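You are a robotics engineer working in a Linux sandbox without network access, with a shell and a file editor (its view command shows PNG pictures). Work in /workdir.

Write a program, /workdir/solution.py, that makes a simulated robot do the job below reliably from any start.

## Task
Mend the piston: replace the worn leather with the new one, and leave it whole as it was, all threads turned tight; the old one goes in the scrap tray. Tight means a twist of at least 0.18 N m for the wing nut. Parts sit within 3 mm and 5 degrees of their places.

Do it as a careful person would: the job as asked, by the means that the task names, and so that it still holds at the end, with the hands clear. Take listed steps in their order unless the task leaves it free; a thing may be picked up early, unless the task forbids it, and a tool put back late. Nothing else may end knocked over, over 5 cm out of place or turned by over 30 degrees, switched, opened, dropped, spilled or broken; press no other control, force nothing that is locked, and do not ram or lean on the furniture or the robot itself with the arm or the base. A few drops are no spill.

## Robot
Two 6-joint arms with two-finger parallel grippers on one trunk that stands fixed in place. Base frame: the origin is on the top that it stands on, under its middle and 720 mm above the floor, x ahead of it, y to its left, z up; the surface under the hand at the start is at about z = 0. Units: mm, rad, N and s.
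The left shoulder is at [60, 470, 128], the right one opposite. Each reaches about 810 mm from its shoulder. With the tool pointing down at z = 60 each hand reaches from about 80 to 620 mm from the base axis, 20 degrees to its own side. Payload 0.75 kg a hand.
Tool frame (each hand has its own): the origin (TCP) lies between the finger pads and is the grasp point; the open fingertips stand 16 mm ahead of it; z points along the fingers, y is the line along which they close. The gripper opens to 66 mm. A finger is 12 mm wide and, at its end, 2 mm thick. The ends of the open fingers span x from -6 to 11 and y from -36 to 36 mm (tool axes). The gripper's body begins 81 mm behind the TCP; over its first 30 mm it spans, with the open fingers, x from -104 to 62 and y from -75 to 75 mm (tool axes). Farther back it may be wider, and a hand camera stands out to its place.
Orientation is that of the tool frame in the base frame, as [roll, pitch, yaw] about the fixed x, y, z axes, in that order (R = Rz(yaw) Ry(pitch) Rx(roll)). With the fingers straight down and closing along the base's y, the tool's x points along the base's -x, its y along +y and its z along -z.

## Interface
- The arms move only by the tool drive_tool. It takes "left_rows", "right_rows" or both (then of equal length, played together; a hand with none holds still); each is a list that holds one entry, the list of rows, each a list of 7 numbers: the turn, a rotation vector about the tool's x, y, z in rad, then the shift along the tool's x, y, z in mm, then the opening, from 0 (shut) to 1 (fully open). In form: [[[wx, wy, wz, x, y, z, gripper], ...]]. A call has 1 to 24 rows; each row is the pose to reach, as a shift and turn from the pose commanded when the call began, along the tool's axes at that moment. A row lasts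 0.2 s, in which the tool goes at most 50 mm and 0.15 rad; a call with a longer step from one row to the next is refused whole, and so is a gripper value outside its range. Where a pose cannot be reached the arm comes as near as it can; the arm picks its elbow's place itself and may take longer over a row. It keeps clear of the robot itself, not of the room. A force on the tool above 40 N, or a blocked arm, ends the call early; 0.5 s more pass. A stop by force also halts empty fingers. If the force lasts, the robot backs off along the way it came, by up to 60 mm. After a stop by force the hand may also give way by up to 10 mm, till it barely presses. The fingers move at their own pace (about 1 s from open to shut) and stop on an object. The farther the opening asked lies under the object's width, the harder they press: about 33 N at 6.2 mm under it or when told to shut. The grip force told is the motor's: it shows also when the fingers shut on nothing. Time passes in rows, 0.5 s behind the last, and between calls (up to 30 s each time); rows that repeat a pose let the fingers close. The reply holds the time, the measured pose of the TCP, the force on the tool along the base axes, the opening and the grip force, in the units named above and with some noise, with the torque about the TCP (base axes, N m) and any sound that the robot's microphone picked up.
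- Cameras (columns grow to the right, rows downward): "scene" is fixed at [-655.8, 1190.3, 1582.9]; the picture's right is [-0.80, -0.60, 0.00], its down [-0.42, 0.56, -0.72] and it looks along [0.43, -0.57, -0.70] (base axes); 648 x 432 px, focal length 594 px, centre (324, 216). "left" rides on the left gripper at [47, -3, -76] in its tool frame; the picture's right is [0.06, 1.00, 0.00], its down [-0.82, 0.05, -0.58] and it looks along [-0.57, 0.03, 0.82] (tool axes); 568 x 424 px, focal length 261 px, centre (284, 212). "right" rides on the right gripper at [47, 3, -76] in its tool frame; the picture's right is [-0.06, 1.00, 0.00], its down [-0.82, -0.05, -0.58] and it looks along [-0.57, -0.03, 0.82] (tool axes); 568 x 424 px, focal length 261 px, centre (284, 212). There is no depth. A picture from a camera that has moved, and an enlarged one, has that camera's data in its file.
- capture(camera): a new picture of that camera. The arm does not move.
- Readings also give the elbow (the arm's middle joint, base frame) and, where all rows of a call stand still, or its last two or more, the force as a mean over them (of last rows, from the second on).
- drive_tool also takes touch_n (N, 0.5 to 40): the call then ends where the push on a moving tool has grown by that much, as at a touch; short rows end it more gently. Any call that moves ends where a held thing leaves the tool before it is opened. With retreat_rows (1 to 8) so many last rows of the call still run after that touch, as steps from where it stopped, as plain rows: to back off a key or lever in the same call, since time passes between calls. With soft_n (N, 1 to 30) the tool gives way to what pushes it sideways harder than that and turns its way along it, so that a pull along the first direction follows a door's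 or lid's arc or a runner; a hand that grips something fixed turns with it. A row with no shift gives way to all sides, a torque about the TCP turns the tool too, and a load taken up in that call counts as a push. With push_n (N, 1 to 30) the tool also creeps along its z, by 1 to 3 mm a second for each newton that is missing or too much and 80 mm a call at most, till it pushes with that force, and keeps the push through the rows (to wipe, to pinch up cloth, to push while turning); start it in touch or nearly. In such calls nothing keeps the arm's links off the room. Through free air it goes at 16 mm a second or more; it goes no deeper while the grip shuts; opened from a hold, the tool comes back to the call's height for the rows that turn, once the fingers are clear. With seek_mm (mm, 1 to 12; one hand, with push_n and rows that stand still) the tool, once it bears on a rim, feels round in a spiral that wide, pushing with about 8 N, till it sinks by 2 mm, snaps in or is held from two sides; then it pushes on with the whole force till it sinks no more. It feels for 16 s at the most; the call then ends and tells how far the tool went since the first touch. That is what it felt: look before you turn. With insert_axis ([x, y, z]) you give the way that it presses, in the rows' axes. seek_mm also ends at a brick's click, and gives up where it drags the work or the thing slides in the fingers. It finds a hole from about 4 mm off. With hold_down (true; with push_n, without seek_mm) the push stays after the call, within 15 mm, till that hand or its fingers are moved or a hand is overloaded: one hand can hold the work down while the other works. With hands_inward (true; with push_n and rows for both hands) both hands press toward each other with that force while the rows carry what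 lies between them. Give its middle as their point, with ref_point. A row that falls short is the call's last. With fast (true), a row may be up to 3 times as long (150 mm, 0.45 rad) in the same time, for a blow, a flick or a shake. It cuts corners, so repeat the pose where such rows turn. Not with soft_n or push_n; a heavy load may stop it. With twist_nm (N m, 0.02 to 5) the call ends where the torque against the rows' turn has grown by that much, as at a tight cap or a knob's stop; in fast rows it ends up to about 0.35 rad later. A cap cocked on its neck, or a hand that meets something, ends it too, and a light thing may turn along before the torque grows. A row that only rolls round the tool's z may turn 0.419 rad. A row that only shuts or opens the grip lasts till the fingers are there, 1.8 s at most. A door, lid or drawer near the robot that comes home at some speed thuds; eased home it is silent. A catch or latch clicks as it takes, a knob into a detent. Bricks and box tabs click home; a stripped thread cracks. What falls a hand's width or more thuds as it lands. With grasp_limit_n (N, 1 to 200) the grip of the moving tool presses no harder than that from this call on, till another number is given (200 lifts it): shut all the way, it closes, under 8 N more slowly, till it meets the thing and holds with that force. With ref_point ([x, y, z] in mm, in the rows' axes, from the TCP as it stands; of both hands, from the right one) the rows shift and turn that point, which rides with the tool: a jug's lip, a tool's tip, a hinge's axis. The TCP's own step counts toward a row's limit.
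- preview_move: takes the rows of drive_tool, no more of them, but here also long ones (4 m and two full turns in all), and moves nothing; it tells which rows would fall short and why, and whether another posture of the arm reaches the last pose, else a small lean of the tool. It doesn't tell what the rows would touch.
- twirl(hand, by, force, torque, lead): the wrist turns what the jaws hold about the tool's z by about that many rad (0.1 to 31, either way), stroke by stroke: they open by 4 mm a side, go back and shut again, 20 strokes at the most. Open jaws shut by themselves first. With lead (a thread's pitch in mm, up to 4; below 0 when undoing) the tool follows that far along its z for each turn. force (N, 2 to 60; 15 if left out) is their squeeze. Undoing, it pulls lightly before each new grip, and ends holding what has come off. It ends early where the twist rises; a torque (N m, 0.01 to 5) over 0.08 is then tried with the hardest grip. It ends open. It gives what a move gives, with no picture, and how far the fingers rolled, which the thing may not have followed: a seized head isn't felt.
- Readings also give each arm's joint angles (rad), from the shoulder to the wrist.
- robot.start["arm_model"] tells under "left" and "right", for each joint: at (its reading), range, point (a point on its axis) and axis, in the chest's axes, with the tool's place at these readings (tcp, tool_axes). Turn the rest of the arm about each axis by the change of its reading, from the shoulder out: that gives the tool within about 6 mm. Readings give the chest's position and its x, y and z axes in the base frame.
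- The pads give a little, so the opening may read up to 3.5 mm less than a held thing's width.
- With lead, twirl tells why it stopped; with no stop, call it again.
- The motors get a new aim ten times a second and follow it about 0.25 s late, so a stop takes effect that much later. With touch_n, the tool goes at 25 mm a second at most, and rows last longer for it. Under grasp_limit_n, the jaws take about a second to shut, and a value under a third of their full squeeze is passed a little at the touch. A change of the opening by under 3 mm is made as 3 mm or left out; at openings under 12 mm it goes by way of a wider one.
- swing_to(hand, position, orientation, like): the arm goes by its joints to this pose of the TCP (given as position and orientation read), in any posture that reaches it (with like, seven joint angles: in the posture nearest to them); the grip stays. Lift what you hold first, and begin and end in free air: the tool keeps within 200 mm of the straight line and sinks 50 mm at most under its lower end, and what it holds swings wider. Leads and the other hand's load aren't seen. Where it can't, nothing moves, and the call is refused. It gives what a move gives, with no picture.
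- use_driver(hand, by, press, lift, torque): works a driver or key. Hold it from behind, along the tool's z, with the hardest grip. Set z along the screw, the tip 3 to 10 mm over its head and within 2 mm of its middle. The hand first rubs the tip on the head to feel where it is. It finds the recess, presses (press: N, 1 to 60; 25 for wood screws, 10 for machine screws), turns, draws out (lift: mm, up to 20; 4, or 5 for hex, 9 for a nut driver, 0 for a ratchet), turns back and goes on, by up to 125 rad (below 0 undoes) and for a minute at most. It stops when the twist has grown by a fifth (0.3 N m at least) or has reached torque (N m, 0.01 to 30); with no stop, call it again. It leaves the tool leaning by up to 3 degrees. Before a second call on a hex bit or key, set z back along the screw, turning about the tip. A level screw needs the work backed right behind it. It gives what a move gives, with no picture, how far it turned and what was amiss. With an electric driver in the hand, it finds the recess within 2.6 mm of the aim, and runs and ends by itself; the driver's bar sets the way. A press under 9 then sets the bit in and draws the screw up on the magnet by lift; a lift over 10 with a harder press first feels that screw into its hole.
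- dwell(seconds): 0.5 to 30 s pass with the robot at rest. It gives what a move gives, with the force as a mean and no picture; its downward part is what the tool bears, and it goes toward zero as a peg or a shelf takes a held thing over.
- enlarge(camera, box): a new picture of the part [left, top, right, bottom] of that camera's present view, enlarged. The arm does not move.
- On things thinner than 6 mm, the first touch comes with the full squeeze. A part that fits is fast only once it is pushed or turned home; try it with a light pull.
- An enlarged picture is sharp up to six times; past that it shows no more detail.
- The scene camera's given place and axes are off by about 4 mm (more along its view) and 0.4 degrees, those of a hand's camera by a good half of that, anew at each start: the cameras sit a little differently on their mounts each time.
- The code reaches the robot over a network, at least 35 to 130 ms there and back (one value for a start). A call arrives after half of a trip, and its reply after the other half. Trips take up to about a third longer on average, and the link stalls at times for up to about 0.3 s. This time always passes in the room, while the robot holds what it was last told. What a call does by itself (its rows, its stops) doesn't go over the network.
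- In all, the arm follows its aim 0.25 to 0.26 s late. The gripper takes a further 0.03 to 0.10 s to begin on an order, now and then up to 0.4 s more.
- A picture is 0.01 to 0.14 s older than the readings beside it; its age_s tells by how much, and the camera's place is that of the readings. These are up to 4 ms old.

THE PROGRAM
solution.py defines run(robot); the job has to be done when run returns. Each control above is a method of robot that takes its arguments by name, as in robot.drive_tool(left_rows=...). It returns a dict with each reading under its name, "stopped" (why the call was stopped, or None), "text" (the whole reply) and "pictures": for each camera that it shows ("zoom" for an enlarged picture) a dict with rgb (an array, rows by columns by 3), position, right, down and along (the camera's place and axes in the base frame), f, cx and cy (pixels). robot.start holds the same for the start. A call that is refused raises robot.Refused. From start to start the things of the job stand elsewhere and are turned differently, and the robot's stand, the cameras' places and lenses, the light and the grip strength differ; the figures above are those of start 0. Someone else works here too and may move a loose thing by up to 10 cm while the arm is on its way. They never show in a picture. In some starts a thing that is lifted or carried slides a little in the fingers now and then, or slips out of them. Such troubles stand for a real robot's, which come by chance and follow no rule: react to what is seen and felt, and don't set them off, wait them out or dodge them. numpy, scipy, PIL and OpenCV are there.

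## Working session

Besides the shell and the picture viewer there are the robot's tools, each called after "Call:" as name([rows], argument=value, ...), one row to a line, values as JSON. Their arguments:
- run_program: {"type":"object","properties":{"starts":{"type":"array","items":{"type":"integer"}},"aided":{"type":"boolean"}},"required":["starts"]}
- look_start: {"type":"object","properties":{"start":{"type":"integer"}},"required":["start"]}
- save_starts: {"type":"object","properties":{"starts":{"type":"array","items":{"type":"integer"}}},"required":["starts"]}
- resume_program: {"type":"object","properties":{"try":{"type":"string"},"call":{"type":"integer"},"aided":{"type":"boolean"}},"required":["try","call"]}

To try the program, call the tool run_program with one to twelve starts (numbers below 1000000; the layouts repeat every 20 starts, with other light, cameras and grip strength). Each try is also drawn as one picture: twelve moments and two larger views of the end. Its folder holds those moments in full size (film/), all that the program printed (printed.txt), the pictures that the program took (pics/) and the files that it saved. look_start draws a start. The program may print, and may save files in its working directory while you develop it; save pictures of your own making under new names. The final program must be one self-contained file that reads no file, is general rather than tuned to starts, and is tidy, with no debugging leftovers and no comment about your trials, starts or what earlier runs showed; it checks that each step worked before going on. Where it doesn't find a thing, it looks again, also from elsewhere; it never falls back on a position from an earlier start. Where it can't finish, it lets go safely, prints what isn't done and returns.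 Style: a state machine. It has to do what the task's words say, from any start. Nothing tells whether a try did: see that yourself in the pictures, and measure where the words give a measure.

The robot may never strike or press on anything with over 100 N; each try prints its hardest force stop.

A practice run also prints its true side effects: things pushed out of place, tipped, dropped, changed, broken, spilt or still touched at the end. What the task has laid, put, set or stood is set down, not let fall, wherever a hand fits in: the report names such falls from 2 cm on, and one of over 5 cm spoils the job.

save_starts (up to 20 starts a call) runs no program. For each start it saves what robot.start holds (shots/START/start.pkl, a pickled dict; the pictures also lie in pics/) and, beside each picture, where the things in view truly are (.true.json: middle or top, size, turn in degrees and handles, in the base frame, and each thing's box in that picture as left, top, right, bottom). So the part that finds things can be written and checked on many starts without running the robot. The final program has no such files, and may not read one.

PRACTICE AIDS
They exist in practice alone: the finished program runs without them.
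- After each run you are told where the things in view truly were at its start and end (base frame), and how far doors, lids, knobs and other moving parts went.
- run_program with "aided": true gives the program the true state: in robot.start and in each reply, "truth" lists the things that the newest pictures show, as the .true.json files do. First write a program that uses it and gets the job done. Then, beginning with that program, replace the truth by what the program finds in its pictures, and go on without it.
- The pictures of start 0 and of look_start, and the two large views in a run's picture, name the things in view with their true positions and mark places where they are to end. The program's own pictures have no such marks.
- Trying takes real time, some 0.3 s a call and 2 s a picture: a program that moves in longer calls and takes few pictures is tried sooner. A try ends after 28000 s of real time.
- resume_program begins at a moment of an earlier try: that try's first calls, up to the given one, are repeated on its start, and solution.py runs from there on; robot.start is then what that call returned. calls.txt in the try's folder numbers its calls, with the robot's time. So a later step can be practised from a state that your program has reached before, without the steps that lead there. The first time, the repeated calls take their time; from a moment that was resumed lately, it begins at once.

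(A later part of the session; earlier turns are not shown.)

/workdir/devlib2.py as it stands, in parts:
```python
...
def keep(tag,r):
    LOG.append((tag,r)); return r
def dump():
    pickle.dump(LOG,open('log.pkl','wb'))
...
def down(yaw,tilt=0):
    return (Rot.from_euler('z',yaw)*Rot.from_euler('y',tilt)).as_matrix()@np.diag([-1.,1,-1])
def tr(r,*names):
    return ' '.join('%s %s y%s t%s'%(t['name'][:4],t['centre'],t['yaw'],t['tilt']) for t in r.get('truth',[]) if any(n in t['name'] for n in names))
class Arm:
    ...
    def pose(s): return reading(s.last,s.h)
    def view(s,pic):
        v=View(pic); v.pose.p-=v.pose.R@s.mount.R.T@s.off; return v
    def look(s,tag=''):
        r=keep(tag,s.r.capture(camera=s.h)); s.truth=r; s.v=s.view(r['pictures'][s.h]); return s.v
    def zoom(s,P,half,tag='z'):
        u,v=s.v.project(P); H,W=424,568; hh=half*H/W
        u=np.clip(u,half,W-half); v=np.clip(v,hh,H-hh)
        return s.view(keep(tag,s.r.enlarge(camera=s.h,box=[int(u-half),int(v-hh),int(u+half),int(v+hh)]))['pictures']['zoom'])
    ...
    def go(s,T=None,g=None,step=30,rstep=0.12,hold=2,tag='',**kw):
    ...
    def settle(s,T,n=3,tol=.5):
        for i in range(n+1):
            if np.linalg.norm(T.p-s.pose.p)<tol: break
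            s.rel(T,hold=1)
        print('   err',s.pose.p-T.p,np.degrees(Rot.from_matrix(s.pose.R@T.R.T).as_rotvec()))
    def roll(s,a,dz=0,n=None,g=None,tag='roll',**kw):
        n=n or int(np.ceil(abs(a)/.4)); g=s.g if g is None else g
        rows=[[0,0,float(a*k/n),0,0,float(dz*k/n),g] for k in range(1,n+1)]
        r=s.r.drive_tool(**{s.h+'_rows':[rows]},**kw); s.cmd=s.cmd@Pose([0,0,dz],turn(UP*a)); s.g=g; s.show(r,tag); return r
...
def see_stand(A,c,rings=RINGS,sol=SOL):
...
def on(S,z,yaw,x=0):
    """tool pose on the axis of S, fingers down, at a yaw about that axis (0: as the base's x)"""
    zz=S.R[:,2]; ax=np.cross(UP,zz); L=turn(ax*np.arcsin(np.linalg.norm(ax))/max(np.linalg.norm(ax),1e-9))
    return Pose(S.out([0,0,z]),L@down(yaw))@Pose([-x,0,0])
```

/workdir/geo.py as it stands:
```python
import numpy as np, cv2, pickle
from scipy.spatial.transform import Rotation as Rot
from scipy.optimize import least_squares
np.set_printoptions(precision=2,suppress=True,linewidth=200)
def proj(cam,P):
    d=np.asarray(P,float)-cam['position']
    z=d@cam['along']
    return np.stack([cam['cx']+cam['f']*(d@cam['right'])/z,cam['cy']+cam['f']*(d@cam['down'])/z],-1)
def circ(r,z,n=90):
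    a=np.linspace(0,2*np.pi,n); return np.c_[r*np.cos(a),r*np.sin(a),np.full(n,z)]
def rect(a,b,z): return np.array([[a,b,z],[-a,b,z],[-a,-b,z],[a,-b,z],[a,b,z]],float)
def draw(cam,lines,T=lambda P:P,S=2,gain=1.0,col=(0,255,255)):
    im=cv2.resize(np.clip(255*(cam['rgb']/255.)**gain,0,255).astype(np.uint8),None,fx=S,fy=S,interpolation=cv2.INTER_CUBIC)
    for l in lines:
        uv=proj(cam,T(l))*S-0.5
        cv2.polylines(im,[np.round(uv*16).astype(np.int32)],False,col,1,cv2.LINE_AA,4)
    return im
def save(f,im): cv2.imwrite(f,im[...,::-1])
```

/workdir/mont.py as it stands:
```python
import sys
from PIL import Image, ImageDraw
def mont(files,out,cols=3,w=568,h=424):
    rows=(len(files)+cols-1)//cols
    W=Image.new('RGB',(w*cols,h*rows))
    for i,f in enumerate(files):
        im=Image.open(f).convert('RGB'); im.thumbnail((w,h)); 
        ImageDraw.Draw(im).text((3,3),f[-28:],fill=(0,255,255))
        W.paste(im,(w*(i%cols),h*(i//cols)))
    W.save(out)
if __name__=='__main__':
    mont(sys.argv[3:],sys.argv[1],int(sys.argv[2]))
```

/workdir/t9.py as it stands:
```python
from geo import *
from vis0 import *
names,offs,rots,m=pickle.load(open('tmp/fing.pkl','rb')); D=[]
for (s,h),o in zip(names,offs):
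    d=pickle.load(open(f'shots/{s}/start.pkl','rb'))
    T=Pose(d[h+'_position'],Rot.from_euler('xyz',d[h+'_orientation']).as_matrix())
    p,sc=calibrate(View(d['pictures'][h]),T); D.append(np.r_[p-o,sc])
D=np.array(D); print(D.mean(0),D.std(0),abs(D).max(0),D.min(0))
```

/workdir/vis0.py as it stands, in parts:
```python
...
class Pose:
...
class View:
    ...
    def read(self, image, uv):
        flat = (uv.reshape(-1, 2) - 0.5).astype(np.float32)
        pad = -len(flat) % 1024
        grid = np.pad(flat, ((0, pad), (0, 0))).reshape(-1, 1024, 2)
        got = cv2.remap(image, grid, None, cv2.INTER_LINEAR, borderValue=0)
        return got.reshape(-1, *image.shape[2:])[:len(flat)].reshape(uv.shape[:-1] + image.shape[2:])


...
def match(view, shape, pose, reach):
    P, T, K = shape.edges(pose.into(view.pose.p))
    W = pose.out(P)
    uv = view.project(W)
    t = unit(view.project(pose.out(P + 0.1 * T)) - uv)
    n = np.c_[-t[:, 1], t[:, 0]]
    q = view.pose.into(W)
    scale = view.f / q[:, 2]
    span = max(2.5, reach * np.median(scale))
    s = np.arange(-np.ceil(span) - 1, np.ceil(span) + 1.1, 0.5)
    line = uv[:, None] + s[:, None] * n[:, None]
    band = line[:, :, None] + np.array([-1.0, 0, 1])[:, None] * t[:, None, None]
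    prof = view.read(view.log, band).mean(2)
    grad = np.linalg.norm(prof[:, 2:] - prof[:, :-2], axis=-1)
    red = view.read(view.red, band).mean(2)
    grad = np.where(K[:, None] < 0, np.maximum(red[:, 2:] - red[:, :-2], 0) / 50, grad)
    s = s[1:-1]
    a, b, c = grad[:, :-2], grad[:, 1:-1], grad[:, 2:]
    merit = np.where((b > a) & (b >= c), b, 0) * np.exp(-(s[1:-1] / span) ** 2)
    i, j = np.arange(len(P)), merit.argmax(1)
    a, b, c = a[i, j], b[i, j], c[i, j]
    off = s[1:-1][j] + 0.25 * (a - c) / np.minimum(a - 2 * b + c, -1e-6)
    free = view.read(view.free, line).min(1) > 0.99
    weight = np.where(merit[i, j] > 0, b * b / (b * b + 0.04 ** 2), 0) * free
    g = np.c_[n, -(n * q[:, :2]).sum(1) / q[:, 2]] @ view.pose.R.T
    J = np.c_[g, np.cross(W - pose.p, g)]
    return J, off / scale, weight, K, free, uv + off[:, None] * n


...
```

Call:
run_program(starts=[1], aided=true)

```text
start 1: the program ran to its end; ended at 91 s after 34 calls; force stops 0; side effects: plunger follower is still touched; plunger nut is still touched; picture: runs/004_start1/film.png
truly, at the start (base frame, mm): clamped piston rod middle [225.0, -10.0, 59.0], turned -100.0 degrees; new leather middle [275.0, -207.0, 17.0], turned -74.0 degrees; brass follower middle [225.0, -10.0, 89.0], turned -100.0 degrees; wing nut middle [225.0, -10.0, 115.0], turned -100.0 degrees; worn leather middle [225.0, -10.0, 79.0], turned -100.0 degrees; plunger scrap top [254.0, 171.0, 4.0], turned -108.0 degrees; spares board middle [289.0, -213.0, 15.0], turned -101.0 degrees; scrap tray middle [254.0, 171.0, 14.0], turned -108.0 degrees; piston leaflet middle [533.0, -6.0, 133.0], turned -88.0 degrees
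truly, at the end (base frame, mm): clamped piston rod middle [225.0, -10.0, 59.0], turned -100.0 degrees; new leather middle [275.0, -207.0, 17.0], turned -74.0 degrees; brass follower middle [225.0, -10.0, 89.0], turned -100.0 degrees; wing nut middle [225.0, -10.0, 116.0], turned -84.0 degrees; worn leather middle [225.0, -10.0, 79.0], turned -100.0 degrees; plunger scrap top [254.0, 171.0, 4.0], turned -108.0 degrees; scrap tray middle [254.0, 171.0, 14.0], turned -108.0 degrees; spares board middle [289.0, -213.0, 15.0], turned -101.0 degrees; piston leaflet middle [533.0, -6.0, 133.0], turned -88.0 degrees
41418623512 [223.44 -12.97 121.1 ] [ 0.03 -0.01  1.  ] 0.7857142857142857
 t 10.7 p [226.5 -13.8 150.1] dp [ 2.01 -0.85  5.19] F [-0.1, -0.5, 0.8] M [0.0, -0.04, 0.01] q7 1.422 w 66.0 0.1  
 t 11.7 p [224.8 -12.9 146.8] dp [ 2.45 -0.58  3.9 ] F [-0.7, -3.6, 0.2] M [0.04, -0.05, -0.02] q7 1.424 w 66.0 0.0  
   err [ 0.44  0.27 -1.29] [-0.19  0.05 -0.2 ]
 t 12.8 p [223.9 -12.6 130.7] dp [ 2.64 -0.16  5.5 ] F [0.7, 2.3, 2.6] M [-0.13, 0.0, 0.01] q7 1.419 w 66.0 0.2  
 t 13.8 p [223.3 -13.  128.4] dp [ 2.23 -0.13  4.8 ] F [1.3, 2.1, 2.0] M [-0.14, 0.03, 0.01] q7 1.419 w 66.0 0.0  
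 t 14.8 p [223.2 -13.1 128. ] dp [ 1.72 -0.2   3.71] F [1.2, 3.2, 1.8] M [-0.12, 0.02, -0.03] q7 1.419 w 66.0 0.1  
 t 15.8 p [223.8 -13.4 127.9] dp [ 1.81 -0.57  2.51] F [1.0, 0.9, 2.3] M [-0.12, 0.08, 0.01] q7 1.421 w 66.0 0.0  
   err [ 0.09 -0.37 -1.2 ] [-0.11 -0.14  0.03]
shut t 17.6 p [223.4 -13.3 127.5] dp [ 1.41 -0.47  2.11] F [0.52, 0.03, 3.13] M [-0.12, 0.03, -0.01] q7 1.421 w 43.1 32.0  
roll t 18.7 p [223.4 -13.4 127.4] dp [ 1.41 -0.57  2.01] F [-0.8, -2.3, 4.1] M [0.15, -0.03, -0.05] q7 1.328 w 43.1 32.0  
roll t 19.7 p [223.4 -13.6 127.4] dp [ 1.41 -0.77  2.01] F [0.2, -2.1, 4.4] M [0.1, -0.04, -0.11] q7 1.229 w 42.9 31.8  
roll t 20.7 p [223.6 -13.7 127.2] dp [ 1.61 -0.87  1.81] F [-0.8, -4.3, 1.3] M [0.16, -0.03, -0.06] q7 1.131 w 42.9 31.1  
roll t 21.7 p [223.6 -13.8 127.2] dp [ 1.61 -0.97  1.81] F [-1.6, -3.3, 4.0] M [0.11, 0.0, -0.01] q7 1.033 w 42.9 31.7  
wing [225.0, -10.0, 115.0] y-77.0 t0
roll t 22.8 p [223.6 -13.7 127.1] dp [ 1.61 -0.87  1.71] F [0.9, -0.3, 4.9] M [-0.21, 0.04, 0.04] q7 1.114 w 42.9 31.6  
roll t 23.8 p [223.6 -13.6 127.1] dp [ 1.61 -0.77  1.71] F [-1.0, -3.0, 0.5] M [-0.16, -0.09, 0.09] q7 1.215 w 42.9 31.5  
roll t 24.8 p [223.6 -13.4 127.1] dp [ 1.61 -0.57  1.71] F [-0.4, -1.6, -0.5] M [-0.14, -0.05, 0.14] q7 1.306 w 42.9 32.0  
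roll t 25.8 p [223.6 -13.3 127. ] dp [ 1.61 -0.47  1.61] F [0.4, -0.5, -0.4] M [-0.12, -0.01, 0.16] q7 1.4 w 42.9 31.1  
wing [225.0, -10.0, 115.0] y-98.0 t0
twirl t 36.3 p [227.1 -13.8 126.8] dp [ 5.11 -0.97  1.41] F [1.16, 2.71, 0.81] M [-0.11, 0.05, 0.02] q7 -1.703 w 65.8 0.0  ['fingers rolled: -3.142', 'strokes: 2']
wing [225.0, -10.0, 116.0] y79.0 t0
twirl t 91.1 p [225.8 -10.7 122.4] dp [ 3.81  2.13 -2.99] F [1.95, 3.55, 3.41] M [-0.04, 0.07, 0.01] q7 -3.058 w 16.7 32.1 the grip shut on nothing ['fingers rolled: -4.014', 'strokes: 2', 'stopped: the grip shut on nothing']
wing [225.0, -10.0, 116.0] y-84.0 t0
```

```bash
cd /workdir; cat > showlog.py <<'EOF'
import sys,pickle
from PIL import Image
from mont import mont
L=pickle.load(open(f'runs/{sys.argv[1]}/log.pkl','rb'))
fs=[]
for i,(t,r) in enumerate(L):
    for c,p in r['pictures'].items():
        if t=='start': continue
        f=f'tmp/{len(fs)}_{t}.png'; Image.fromarray(p['rgb']).save(f); fs.append(f)
print(len(fs))
sel=eval('fs'+sys.argv[2]) if sys.argv[2][0]=='[' and ':' in sys.argv[2] else [fs[i] for i in eval(sys.argv[2])]
w=int(sys.argv[4]) if len(sys.argv)>4 else 480
mont(sel,'tmp/a.png',int(sys.argv[3]) if len(sys.argv)>3 else 3,w=w,h=w*424//568)
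EOF
python3 showlog.py 004_start1 "[3,4,6,7,10,11]"; head -12 runs/004_start1/printed.txt | cut -c1-170
```

```text
12
right mount [-0.45  0.   -0.23]
left mount [-0.13 -3.24  1.26]
 t 3.0 p [201.7 298.6 275.1] dp [ 1.7 -1.4 -0.9] F [1.98, -2.62, 1.56] M [-0.13, -0.1, 0.03] q7 0.874 w 66.0 0.1  
 t 5.4 p [200.  -11.3 221. ] dp [ 0.  -1.3  1. ] F [-2.66, -8.17, -4.02] M [0.16, -0.03, 0.03] q7 1.278 w 66.0 0.0  
 t 6.8 p [200.8  -8.4 169.9] dp [ 0.8  1.6 -0.1] F [1.16, 4.3, 2.38] M [-0.11, 0.03, 0.05] q7 1.278 w 66.0 0.0  
stand 1.1030569 0.6076701084651901 [222.32 -14.58 119.19] [ 0.03 -0.    1.  ] 0.7978142076502732
yaw -0.21300730864951295
 t 8.3 p [230.1 -17.1 162.7] dp [-0.37  0.89  1.64] F [0.5, 3.1, 2.9] M [-0.14, 0.04, 0.04] q7 1.407 w 66.0 0.1  
 t 9.3 p [231.5 -17.5 162.5] dp [-0.14 -0.22  3.18] F [-2.8, -4.6, -1.0] M [0.04, -0.08, 0.03] q7 1.407 w 66.0 0.1  
   err [ 0.23 -1.11  1.54] [ 0.37 -0.03 -0.04]
stand 0.9346296 0.6204441418623512 [223.44 -12.97 121.1 ] [ 0.03 -0.01  1.  ] 0.7857142857142857
 t 10.7 p [226.5 -13.8 150.1] dp [ 2.01 -0.85  5.19] F [-0.1, -0.5, 0.8] M [0.0, -0.04, 0.01] q7 1.422 w 66.0 0.1  
```

View /workdir/tmp/a.png

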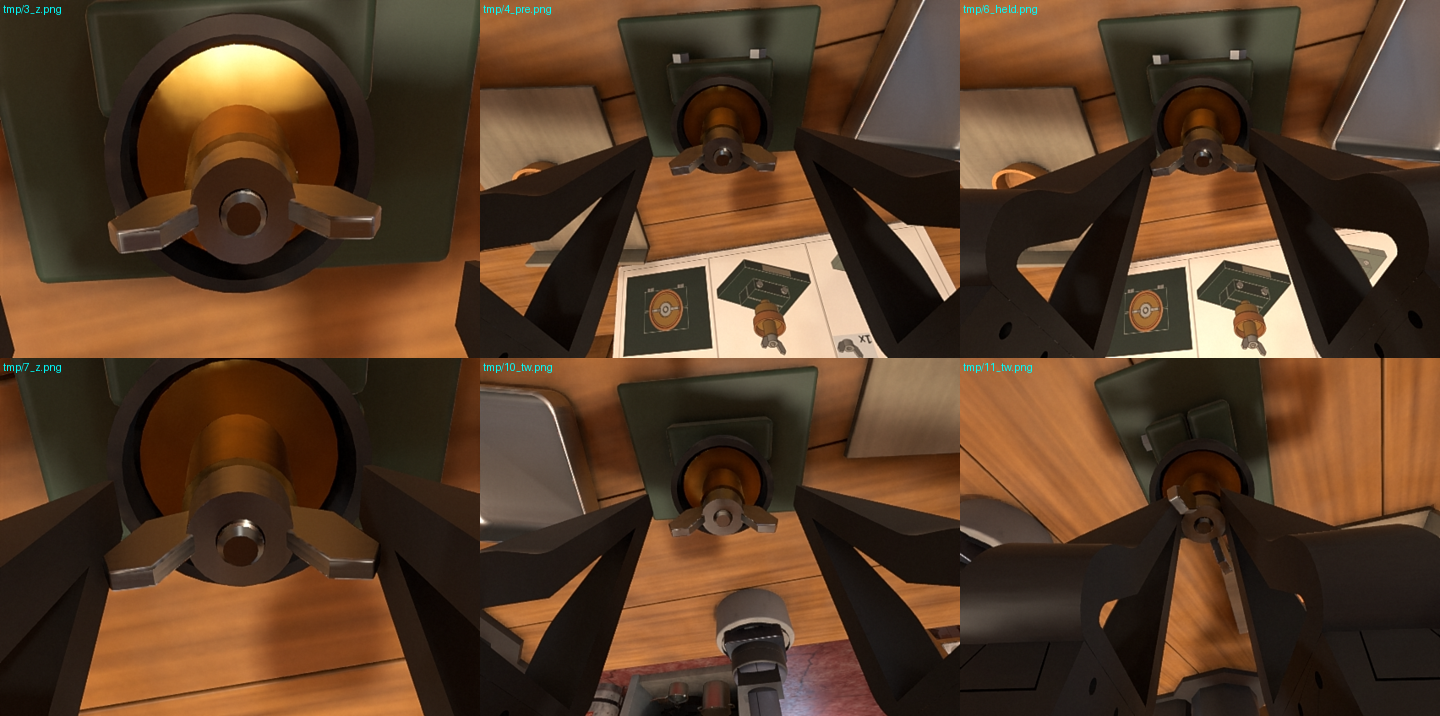

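```bash
cd /workdir; python3 - <<'EOF'
s=open('vis0.py').read()
s=s.replace("""    prof = view.read(view.log, band).mean(2)
    grad = np.linalg.norm(prof[:, 2:] - prof[:, :-2], axis=-1)
""","""    prof = view.read(view.rgb, band).mean(2)
    grad = np.linalg.norm((prof[:, 2:] - prof[:, :-2]) / (prof.mean(1, keepdims=True) + 12), axis=-1)
""")
open('vis0.py','w').write(s)
EOF
python3 t9.py
cat > exp.py <<'EOF'
def approach(robot):
    T={t['name']:t for t in robot.start['truth']}
    c=np.array(T['clamped piston rod']['centre']); c[2]=0
    R=Arm(robot,'right');L=Arm(robot,'left')
    keep('start',robot.start)
    L.go(Pose([200,300,276],down(0)))
    R.go(Pose(c+[-25,0,220],down(0))); R.go(Pose(c+[-25,0,170],down(0)))
    S=see_stand(R,c)
    wing=np.arctan2(S.R[1,0],S.R[0,0]); yaw=(wing-np.pi/2+np.pi/2+.3)%np.pi-np.pi/2-.3
    R.settle(on(S,160,yaw,8),1)
    S=see_stand(R,c)
    R.settle(on(S,145,yaw),1)
    R.settle(on(S,126,yaw))
    return T,c,R,L,S,yaw
def run(robot):
  try:
    T,c,R,L,S,yaw=approach(robot)
    for a in (.3,.3,-.3,-.3):
        R.roll(a,n=2); R.go(hold=3,tag='still')
    R.go(g=0,tag='shut')
    for i in range(14):
        R.roll(.1,n=2); r=R.go(hold=3,tag='still'); 
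        if i%3==2: R.look('a'); print(tr(R.truth,'wing'))
    R.look('a'); print(tr(R.truth,'wing'))
  finally: dump()
EOF
cat vis0.py devlib2.py exp.py > solution.py
```

```text
[ 0.04  0.07 -0.26  0.94] [0.29 0.35 0.99 0.03] [1.79 2.08 6.25 0.98] [-0.24 -0.17 -6.25  0.87]
```

Call:
run_program(starts=[1], aided=true)

```text
start 1: the program ran to its end; ended at 62 s after 57 calls; force stops 0; side effects: plunger nut is still touched; picture: runs/005_start1/film.png
truly, at the start (base frame, mm): clamped piston rod middle [225.0, -10.0, 59.0], turned -100.0 degrees; new leather middle [275.0, -207.0, 17.0], turned -74.0 degrees; brass follower middle [225.0, -10.0, 89.0], turned -100.0 degrees; wing nut middle [225.0, -10.0, 115.0], turned -100.0 degrees; worn leather middle [225.0, -10.0, 79.0], turned -100.0 degrees; plunger scrap top [254.0, 171.0, 4.0], turned -108.0 degrees; spares board middle [289.0, -213.0, 15.0], turned -101.0 degrees; scrap tray middle [254.0, 171.0, 14.0], turned -108.0 degrees; piston leaflet middle [533.0, -6.0, 133.0], turned -88.0 degrees
truly, at the end (base frame, mm): clamped piston rod middle [225.0, -10.0, 59.0], turned -99.0 degrees; new leather middle [275.0, -207.0, 17.0], turned -74.0 degrees; brass follower middle [225.0, -10.0, 89.0], turned -99.0 degrees; wing nut middle [225.0, -10.0, 115.0], turned -108.0 degrees; worn leather middle [225.0, -10.0, 79.0], turned -99.0 degrees; plunger scrap top [254.0, 171.0, 4.0], turned -108.0 degrees; scrap tray middle [254.0, 171.0, 14.0], turned -108.0 degrees; spares board middle [289.0, -213.0, 15.0], turned -101.0 degrees; piston leaflet middle [533.0, -6.0, 133.0], turned -88.0 degrees
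[2.7, 9.1, 0.7] M [0.04, -0.05, 0.05] q7 1.913 w 28.2 32.1  
still t 39.6 p [223.8  -9.2 126.1] dp [0.66 4.54 1.45] F [2.47, 8.79, -0.02] M [0.0, 0.04, 0.01] q7 1.913 w 28.2 32.2  
roll t 40.6 p [224.4  -9.1 125.7] dp [1.26 4.64 1.05] F [4.6, 15.1, 2.5] M [-0.47, 0.27, 0.12] q7 2.002 w 27.7 32.6  
still t 42.0 p [224.4  -8.9 125.5] dp [1.26 4.84 0.85] F [4.54, 14.73, 2.4] M [-0.46, 0.27, 0.1] q7 2.007 w 27.7 32.2  
wing [225.0, -13.0, 117.0] y-107.0 t1
roll t 43.0 p [225.5  -9.7 125.2] dp [2.36 4.04 0.55] F [4.0, 10.5, 0.7] M [-0.25, 0.16, -0.09] q7 2.114 w 27.1 32.1  
still t 44.5 p [225.5  -9.8 125.2] dp [2.36 3.94 0.55] F [3.89, 11.69, 0.52] M [-0.37, 0.2, -0.04] q7 2.121 w 27.1 31.9  
roll t 45.5 p [226.1 -10.3 124.9] dp [2.96 3.44 0.25] F [3.5, 8.1, 0.3] M [-0.14, 0.15, -0.17] q7 2.22 w 26.0 31.8  
still t 46.8 p [226.1 -10.3 124.8] dp [2.96 3.44 0.15] F [3.61, 9.13, 0.02] M [-0.28, 0.28, -0.22] q7 2.227 w 26.0 31.2  
roll t 47.8 p [224.2 -12.3 124. ] dp [ 1.06  1.44 -0.65] F [0.5, 1.5, 0.7] M [0.15, 0.0, 0.04] q7 2.307 w 16.7 31.5  
still t 49.2 p [224.2 -12.3 124. ] dp [ 1.06  1.44 -0.65] F [0.95, 2.1, 0.27] M [0.0, 0.09, 0.03] q7 2.309 w 16.7 32.2  
wing [225.0, -10.0, 115.0] y-87.0 t0
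roll t 50.3 p [224.4 -12.5 124. ] dp [ 1.26  1.24 -0.65] F [-0.7, -1.4, 0.4] M [0.13, -0.12, 0.1] q7 2.4 w 16.5 32.3  
still t 51.7 p [224.4 -12.5 124. ] dp [ 1.26  1.24 -0.65] F [-0.82, -2.18, -0.33] M [0.2, -0.17, 0.07] q7 2.403 w 16.5 31.9  
roll t 52.8 p [224.6 -12.7 124. ] dp [ 1.46  1.04 -0.65] F [1.5, 2.6, 0.3] M [0.12, -0.14, 0.15] q7 2.499 w 16.5 31.9  
still t 54.2 p [224.6 -12.7 124. ] dp [ 1.46  1.04 -0.65] F [0.87, 1.59, -0.15] M [0.09, -0.2, 0.11] q7 2.501 w 16.5 32.0  
roll t 55.4 p [224.7 -12.7 124. ] dp [ 1.56  1.04 -0.65] F [1.5, 4.4, 3.1] M [-0.1, 0.14, 0.06] q7 2.601 w 16.5 32.3  
still t 56.8 p [224.7 -12.7 123.9] dp [ 1.56  1.04 -0.75] F [2.34, 5.58, 5.47] M [-0.21, 0.0, 0.04] q7 2.608 w 16.5 31.5  
wing [225.0, -10.0, 115.0] y-100.0 t0
roll t 57.9 p [224.7 -13.  123.9] dp [ 1.56  0.74 -0.75] F [1.3, 0.2, 1.0] M [0.12, -0.06, 0.2] q7 2.697 w 16.5 31.5  
still t 59.2 p [224.7 -13.  124. ] dp [ 1.56  0.74 -0.65] F [0.86, 0.85, 0.11] M [0.09, -0.16, 0.15] q7 2.7 w 16.5 31.6  
roll t 60.2 p [224.7 -13.1 123.9] dp [ 1.56  0.64 -0.75] F [1.7, 1.7, 0.8] M [0.1, -0.04, 0.2] q7 2.793 w 16.5 32.2  
still t 61.6 p [224.7 -13.1 123.9] dp [ 1.56  0.64 -0.75] F [0.97, 2.44, 0.2] M [0.0, -0.2, 0.22] q7 2.798 w 16.5 32.0  
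wing [225.0, -10.0, 115.0] y-108.0 t0
```

```bash
cd /workdir; tail -44 runs/005_start1/printed.txt | sed -E 's/ p \[[^]]*\] dp \[[^]]*\]//' | cut -c1-150
```

```text
 t 15.8 F [1.0, 2.5, 1.9] M [-0.13, -0.01, 0.0] q7 1.417 w 66.0 0.2  
   err [-1.06  0.18 -1.26] [-0.02  0.16  0.18]
roll t 16.8 F [-1.1, -4.5, -0.3] M [0.13, -0.03, 0.02] q7 1.71 w 66.0 0.0  
still t 18.2 F [-1.71, -3.74, -0.43] M [0.15, -0.05, 0.02] q7 1.712 w 66.0 0.1  
roll t 19.3 F [0.3, 0.1, 1.1] M [-0.02, -0.03, -0.04] q7 2.009 w 66.0 0.1  
still t 20.6 F [-0.15, 0.66, 1.06] M [-0.06, -0.01, 0.01] q7 2.011 w 66.0 0.1  
roll t 21.6 F [0.7, 1.0, 1.0] M [-0.03, 0.03, -0.02] q7 1.726 w 66.0 0.1  
still t 23.0 F [0.08, 0.4, 1.01] M [-0.02, 0.07, 0.0] q7 1.723 w 66.0 0.1  
roll t 24.0 F [0.1, 0.7, 0.9] M [-0.01, 0.01, 0.0] q7 1.421 w 66.0 0.1  
still t 25.4 F [0.05, 0.25, 1.24] M [-0.05, 0.01, -0.02] q7 1.417 w 66.0 0.0  
shut t 27.0 F [-0.52, -1.07, 0.99] M [0.2, -0.11, 0.03] q7 1.417 w 42.7 32.1  
roll t 28.0 F [-0.6, 0.0, 0.6] M [0.01, 0.04, 0.33] q7 1.491 w 42.7 32.1  
still t 29.4 F [-0.75, -2.45, -0.11] M [0.15, 0.03, 0.26] q7 1.494 w 42.7 32.0  
roll t 30.4 F [0.6, 2.3, 0.0] M [-0.07, 0.02, 0.46] q7 1.578 w 42.7 31.7  
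still t 31.8 F [0.88, 1.02, 0.65] M [-0.16, -0.05, 0.22] q7 1.595 w 42.7 31.9  
roll t 32.8 F [-0.7, -1.0, 0.6] M [-0.01, 0.04, 0.4] q7 1.682 w 42.7 31.9  
still t 34.2 F [0.35, 0.14, 0.03] M [0.06, -0.02, 0.34] q7 1.688 w 42.7 31.8  
wing [225.0, -10.0, 115.0] y-114.0 t0
roll t 35.3 F [0.3, 2.2, -0.1] M [-0.05, 0.08, 0.37] q7 1.789 w 42.2 30.7  
still t 36.7 F [-0.68, -0.16, 0.06] M [0.19, -0.02, 0.28] q7 1.796 w 42.2 31.0  
roll t 38.2 F [2.7, 9.1, 0.7] M [0.04, -0.05, 0.05] q7 1.913 w 28.2 32.1  
still t 39.6 F [2.47, 8.79, -0.02] M [0.0, 0.04, 0.01] q7 1.913 w 28.2 32.2  
roll t 40.6 F [4.6, 15.1, 2.5] M [-0.47, 0.27, 0.12] q7 2.002 w 27.7 32.6  
still t 42.0 F [4.54, 14.73, 2.4] M [-0.46, 0.27, 0.1] q7 2.007 w 27.7 32.2  
wing [225.0, -13.0, 117.0] y-107.0 t1
roll t 43.0 F [4.0, 10.5, 0.7] M [-0.25, 0.16, -0.09] q7 2.114 w 27.1 32.1  
still t 44.5 F [3.89, 11.69, 0.52] M [-0.37, 0.2, -0.04] q7 2.121 w 27.1 31.9  
roll t 45.5 F [3.5, 8.1, 0.3] M [-0.14, 0.15, -0.17] q7 2.22 w 26.0 31.8  
still t 46.8 F [3.61, 9.13, 0.02] M [-0.28, 0.28, -0.22] q7 2.227 w 26.0 31.2  
roll t 47.8 F [0.5, 1.5, 0.7] M [0.15, 0.0, 0.04] q7 2.307 w 16.7 31.5  
still t 49.2 F [0.95, 2.1, 0.27] M [0.0, 0.09, 0.03] q7 2.309 w 16.7 32.2  
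wing [225.0, -10.0, 115.0] y-87.0 t0
roll t 50.3 F [-0.7, -1.4, 0.4] M [0.13, -0.12, 0.1] q7 2.4 w 16.5 32.3  
still t 51.7 F [-0.82, -2.18, -0.33] M [0.2, -0.17, 0.07] q7 2.403 w 16.5 31.9  
roll t 52.8 F [1.5, 2.6, 0.3] M [0.12, -0.14, 0.15] q7 2.499 w 16.5 31.9  
still t 54.2 F [0.87, 1.59, -0.15] M [0.09, -0.2, 0.11] q7 2.501 w 16.5 32.0  
roll t 55.4 F [1.5, 4.4, 3.1] M [-0.1, 0.14, 0.06] q7 2.601 w 16.5 32.3  
still t 56.8 F [2.34, 5.58, 5.47] M [-0.21, 0.0, 0.04] q7 2.608 w 16.5 31.5  
wing [225.0, -10.0, 115.0] y-100.0 t0
roll t 57.9 F [1.3, 0.2, 1.0] M [0.12, -0.06, 0.2] q7 2.697 w 16.5 31.5  
still t 59.2 F [0.86, 0.85, 0.11] M [0.09, -0.16, 0.15] q7 2.7 w 16.5 31.6  
roll t 60.2 F [1.7, 1.7, 0.8] M [0.1, -0.04, 0.2] q7 2.793 w 16.5 32.2  
still t 61.6 F [0.97, 2.44, 0.2] M [0.0, -0.2, 0.22] q7 2.798 w 16.5 32.0  
wing [225.0, -10.0, 115.0] y-108.0 t0
```

```bash
cd /workdir; cat > exp.py <<'EOF'
def approach(robot,extra=0,z=126,x=0):
    T={t['name']:t for t in robot.start['truth']}
    c=np.array(T['clamped piston rod']['centre']); c[2]=0
    R=Arm(robot,'right');L=Arm(robot,'left')
    keep('start',robot.start)
    L.go(Pose([200,300,276],down(0)))
    R.go(Pose(c+[-25,0,220],down(0))); R.go(Pose(c+[-25,0,170],down(0)))
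    S=see_stand(R,c)
    wing=np.arctan2(S.R[1,0],S.R[0,0]); yaw=(wing-np.pi/2+np.pi/2+.3)%np.pi-np.pi/2-.3+extra
    R.settle(on(S,160,yaw,8),1)
    S=see_stand(R,c)
    R.settle(on(S,145,yaw,x),1)
    R.settle(on(S,z,yaw,x))
    return T,c,R,L,S,yaw
def run(robot):
  try:
    T={t['name']:t for t in robot.start['truth']}
    if T['wing nut']['centre'][0]==247:
        T,c,R,L,S,yaw=approach(robot,np.pi/2,122.5,1.5)
        R.go(g=0,tag='shut'); R.look('held')
        for i in range(16):
            R.roll(.08,n=2); r=R.go(hold=3,tag='still'); R.look('a'); print(tr(R.truth,'wing','rod'))
    else:
        T,c,R,L,S,yaw=approach(robot)
        for i in range(26):
            R.go(g=0,tag='shut',hold=0)
            R.roll(-np.pi,dz=-.62)
            T0=R.cmd
            R.go(Pose(T0.p+[0,0,7],T0.R),tag='pull'); R.look('a'); print(i,tr(R.truth,'wing','rod'))
            if R.truth['truth'] and [t for t in R.truth['truth'] if t['name']=='wing nut'][0]['centre'][2]>129: break
            R.go(T0,hold=0,tag='back'); R.go(g=1,hold=0,tag='open'); R.roll(np.pi)
        R.go(Pose(T0.p+[0,0,30],T0.R),tag='lift',step=5); R.look('off'); print(i,tr(R.truth,'wing','rod')); R.zoom(R.pose.p,100)
  finally: dump()
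EOF
cat vis0.py devlib2.py exp.py > solution.py
```

```text
(no output)
```

Call:
run_program(starts=[2,1], aided=true)

```text
start 2: the program ran to its end; ended at 57 s after 65 calls; force stops 0; side effects: plunger nut is still touched; picture: runs/006_start2/film.png
truly, at the start (base frame, mm): clamped piston rod middle [247.0, -23.0, 59.0], turned -99.0 degrees; new leather middle [294.0, -185.0, 17.0], turned -105.0 degrees; brass follower middle [247.0, -23.0, 89.0], turned -99.0 degrees; wing nut middle [247.0, -23.0, 115.0], turned -99.0 degrees; worn leather middle [247.0, -23.0, 79.0], turned -99.0 degrees; plunger scrap top [198.0, 179.0, 4.0], turned -92.0 degrees; spares board middle [253.0, -215.0, 15.0], turned -86.0 degrees; piston leaflet middle [490.0, -58.0, 133.0], turned -91.0 degrees; scrap tray middle [198.0, 179.0, 14.0], turned -92.0 degrees
truly, at the end (base frame, mm): clamped piston rod middle [247.0, -23.0, 59.0], turned -99.0 degrees; new leather middle [294.0, -185.0, 17.0], turned -105.0 degrees; brass follower middle [247.0, -23.0, 89.0], turned -99.0 degrees; wing nut middle [247.0, -23.0, 115.0], turned -128.0 degrees; worn leather middle [247.0, -23.0, 79.0], turned -99.0 degrees; plunger scrap top [198.0, 179.0, 4.0], turned -92.0 degrees; spares board middle [253.0, -215.0, 15.0], turned -86.0 degrees; scrap tray middle [198.0, 179.0, 14.0], turned -92.0 degrees; piston leaflet middle [490.0, -58.0, 133.0], turned -91.0 degrees
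 -1.7, 1.0] M [0.05, -0.08, 0.35] q7 0.408 w 17.4 29.9  
still t 40.5 p [247.2 -17.5 124.8] dp [-0.36 -0.68 -5.83] F [-0.82, -1.59, -0.17] M [0.12, -0.06, 0.23] q7 0.414 w 17.4 29.8  
clam [247.0, -23.0, 59.0] y-99.0 t0 wing [247.0, -23.0, 115.0] y-107.0 t0
roll t 41.6 p [247.9 -16.9 124.7] dp [ 0.34 -0.08 -5.93] F [0.6, 0.0, 0.6] M [0.1, -0.02, 0.23] q7 0.503 w 17.6 29.8  
still t 42.9 p [247.9 -16.9 124.7] dp [ 0.34 -0.08 -5.93] F [-0.97, -1.93, -0.11] M [0.07, -0.08, 0.21] q7 0.504 w 17.6 29.7  
clam [247.0, -23.0, 59.0] y-99.0 t0 wing [247.0, -23.0, 115.0] y-108.0 t0
roll t 43.9 p [248.1 -17.  124.7] dp [ 0.54 -0.18 -5.93] F [-0.1, 0.0, 0.2] M [-0.07, -0.12, 0.3] q7 0.569 w 17.8 30.0  
still t 45.3 p [248.1 -17.  124.8] dp [ 0.54 -0.18 -5.83] F [-0.34, -1.51, 0.16] M [0.01, -0.08, 0.23] q7 0.576 w 17.8 30.5  
clam [247.0, -23.0, 59.0] y-99.0 t0 wing [247.0, -23.0, 115.0] y-108.0 t0
roll t 46.3 p [248.  -17.3 124.8] dp [ 0.44 -0.48 -5.83] F [0.3, 0.5, 2.5] M [-0.12, 0.1, 0.3] q7 0.653 w 18.1 29.8  
still t 47.6 p [248.  -17.3 124.8] dp [ 0.44 -0.48 -5.83] F [1.01, 1.39, 2.98] M [-0.22, 0.11, 0.08] q7 0.67 w 17.8 30.0  
clam [247.0, -23.0, 59.0] y-99.0 t0 wing [247.0, -23.0, 115.0] y-112.0 t0
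roll t 48.6 p [248.  -17.4 124.9] dp [ 0.44 -0.58 -5.73] F [-0.1, -2.9, -0.1] M [0.15, 0.0, 0.39] q7 0.726 w 18.1 30.2  
still t 50.0 p [247.9 -17.8 125. ] dp [ 0.34 -0.98 -5.63] F [-0.57, -3.09, 0.09] M [0.29, -0.03, 0.35] q7 0.731 w 17.8 30.1  
clam [247.0, -23.0, 59.0] y-99.0 t0 wing [247.0, -23.0, 115.0] y-116.0 t0
roll t 51.0 p [247.9 -18.  125. ] dp [ 0.34 -1.18 -5.63] F [0.2, -2.3, 1.2] M [-0.03, -0.17, 0.15] q7 0.822 w 17.8 30.1  
still t 52.4 p [247.9 -18.  125. ] dp [ 0.34 -1.18 -5.63] F [-0.21, -1.07, -0.12] M [0.0, -0.1, 0.14] q7 0.822 w 17.8 30.1  
clam [247.0, -23.0, 59.0] y-99.0 t0 wing [247.0, -23.0, 115.0] y-121.0 t0
roll t 53.4 p [248.  -18.1 125. ] dp [ 0.44 -1.28 -5.63] F [-0.3, -1.1, 1.8] M [0.08, 0.16, 0.21] q7 0.902 w 17.8 29.6  
still t 54.7 p [248.  -18.1 125. ] dp [ 0.44 -1.28 -5.63] F [0.79, -0.08, 1.55] M [-0.08, 0.15, 0.23] q7 0.904 w 17.8 29.9  
clam [247.0, -23.0, 59.0] y-99.0 t0 wing [247.0, -23.0, 115.0] y-126.0 t0
roll t 55.7 p [247.9 -18.3 125.2] dp [ 0.34 -1.48 -5.43] F [-0.4, -2.7, -0.3] M [0.14, -0.15, 0.53] q7 0.955 w 18.3 30.0  
still t 57.1 p [247.9 -18.3 125.2] dp [ 0.34 -1.48 -5.43] F [-0.14, -1.24, 0.16] M [-0.01, -0.15, 0.49] q7 0.963 w 18.1 29.7  
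clam [247.0, -23.0, 59.0] y-99.0 t0 wing [247.0, -23.0, 115.0] y-128.0 t0

start 1: the program ran to its end; ended at 267 s after 201 calls; force stops 0; side effects: none; picture: runs/006_start1/film.png
truly, at the start (base frame, mm): clamped piston rod middle [225.0, -10.0, 59.0], turned -100.0 degrees; new leather middle [275.0, -207.0, 17.0], turned -74.0 degrees; brass follower middle [225.0, -10.0, 89.0], turned -100.0 degrees; wing nut middle [225.0, -10.0, 115.0], turned -100.0 degrees; worn leather middle [225.0, -10.0, 79.0], turned -100.0 degrees; plunger scrap top [254.0, 171.0, 4.0], turned -108.0 degrees; spares board middle [289.0, -213.0, 15.0], turned -101.0 degrees; scrap tray middle [254.0, 171.0, 14.0], turned -108.0 degrees; piston leaflet middle [533.0, -6.0, 133.0], turned -88.0 degrees
truly, at the end (base frame, mm): clamped piston rod middle [229.0, -14.0, 59.0], turned 60.0 degrees; new leather middle [275.0, -207.0, 17.0], turned -74.0 degrees; brass follower middle [229.0, -14.0, 89.0], turned 18.0 degrees; wing nut middle [229.0, -14.0, 122.0], turned 83.0 degrees; worn leather middle [229.0, -14.0, 79.0], turned 61.0 degrees; plunger scrap top [254.0, 171.0, 4.0], turned -108.0 degrees; scrap tray middle [254.0, 171.0, 14.0], turned -108.0 degrees; spares board middle [289.0, -213.0, 15.0], turned -101.0 degrees; piston leaflet middle [533.0, -6.0, 133.0], turned -88.0 degrees
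3.28, -5.35] M [-0.02, -0.06, 0.01] q7 -0.613 w 16.5 32.1  
23 clam [229.0, -14.0, 59.0] y60.0 t0 wing [229.0, -13.0, 127.0] y81.0 t2
back t 237.7 p [229.7 -19.5 134. ] dp [ 6.89 -7.6  -7.98] F [2.3, -5.6, 8.2] M [-0.35, 0.07, 0.0] q7 -0.614 w 16.5 32.1  
open t 239.1 p [225.6 -12.3 132.9] dp [ 2.79 -0.4  -9.08] F [1.54, 1.47, 2.88] M [-0.13, 0.03, 0.0] q7 -0.614 w 66.0 0.1  
roll t 241.3 p [224.6 -12.9 132. ] dp [ 1.79 -1.   -9.98] F [0.4, -0.2, 1.0] M [-0.08, 0.02, 0.01] q7 2.512 w 66.0 0.0  
shut t 242.7 p [227.2 -13.6 132.2] dp [ 4.39 -1.7  -9.78] F [0.64, -0.8, 0.0] M [0.05, -0.03, 0.0] q7 2.525 w 16.5 32.1  
roll t 244.8 p [229.6 -19.3 131.6] dp [  6.76  -7.4  -11.  ] F [2.0, -6.5, 8.4] M [-0.32, 0.06, 0.01] q7 -0.602 w 16.5 32.1  
pull t 246.0 p [229.7 -19.4 132.7] dp [  6.86  -7.5  -16.9 ] F [-1.11, -10.15, -3.34] M [0.06, -0.05, 0.03] q7 -0.613 w 16.5 31.6  
24 clam [229.0, -14.0, 59.0] y60.0 t0 wing [229.0, -14.0, 124.0] y-98.0 t0
back t 246.9 p [229.7 -19.4 132.4] dp [  6.86  -7.5  -10.2 ] F [2.2, -7.1, 4.4] M [-0.33, 0.13, 0.03] q7 -0.613 w 16.5 31.7  
open t 248.3 p [225.4 -13.8 132.1] dp [  2.56  -1.9  -10.5 ] F [1.1, 1.71, 1.61] M [-0.11, 0.03, -0.03] q7 -0.616 w 66.0 0.1  
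roll t 250.5 p [225.  -13.9 132.1] dp [  2.16  -2.   -10.5 ] F [0.2, -0.7, 0.4] M [-0.01, 0.04, -0.02] q7 2.513 w 66.0 0.1  
shut t 251.9 p [227.6 -14.4 132.4] dp [  4.76  -2.5  -10.2 ] F [0.58, -1.06, 0.32] M [0.07, -0.08, 0.01] q7 2.527 w 16.5 32.5  
roll t 254.2 p [229.5 -19.  132.2] dp [  6.63  -7.1  -11.02] F [0.9, -9.5, 3.8] M [-0.25, 0.0, 0.0] q7 -0.607 w 16.5 32.5  
pull t 255.4 p [229.4 -18.8 134.3] dp [  6.53  -6.9  -15.92] F [-0.61, -10.3, -3.69] M [-0.03, -0.06, -0.01] q7 -0.613 w 16.5 32.0  
25 clam [229.0, -14.0, 59.0] y60.0 t0 wing [229.0, -13.0, 125.0] y83.0 t1
back t 256.2 p [229.5 -18.5 132.1] dp [  6.63  -6.6  -11.12] F [1.2, -3.9, 8.0] M [-0.25, -0.04, -0.05] q7 -0.613 w 16.5 32.3  
open t 257.6 p [225.6 -14.6 131.8] dp [  2.73  -2.7  -11.42] F [0.69, -0.37, 1.29] M [0.15, -0.01, -0.05] q7 -0.614 w 65.8 0.0  
roll t 259.8 p [225.1 -14.1 131.8] dp [  2.23  -2.2  -11.42] F [0.9, 1.1, 1.3] M [-0.13, 0.1, 0.01] q7 2.512 w 65.8 0.2  
lift t 263.2 p [225.5 -13.5 146.3] dp [  2.63  -1.6  -11.92] F [-1.6, -4.2, -2.6] M [-0.01, -0.02, -0.01] q7 0.962 w 65.8 0.0  
lift t 267.0 p [225.1 -11.9 162.9] dp [  2.23   0.   -10.32] F [-2.46, -6.8, -2.9] M [0.11, -0.03, 0.0] q7 -0.602 w 65.8 0.1  
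25 clam [229.0, -14.0, 59.0] y60.0 t0 wing [229.0, -14.0, 122.0] y83.0 t0
```

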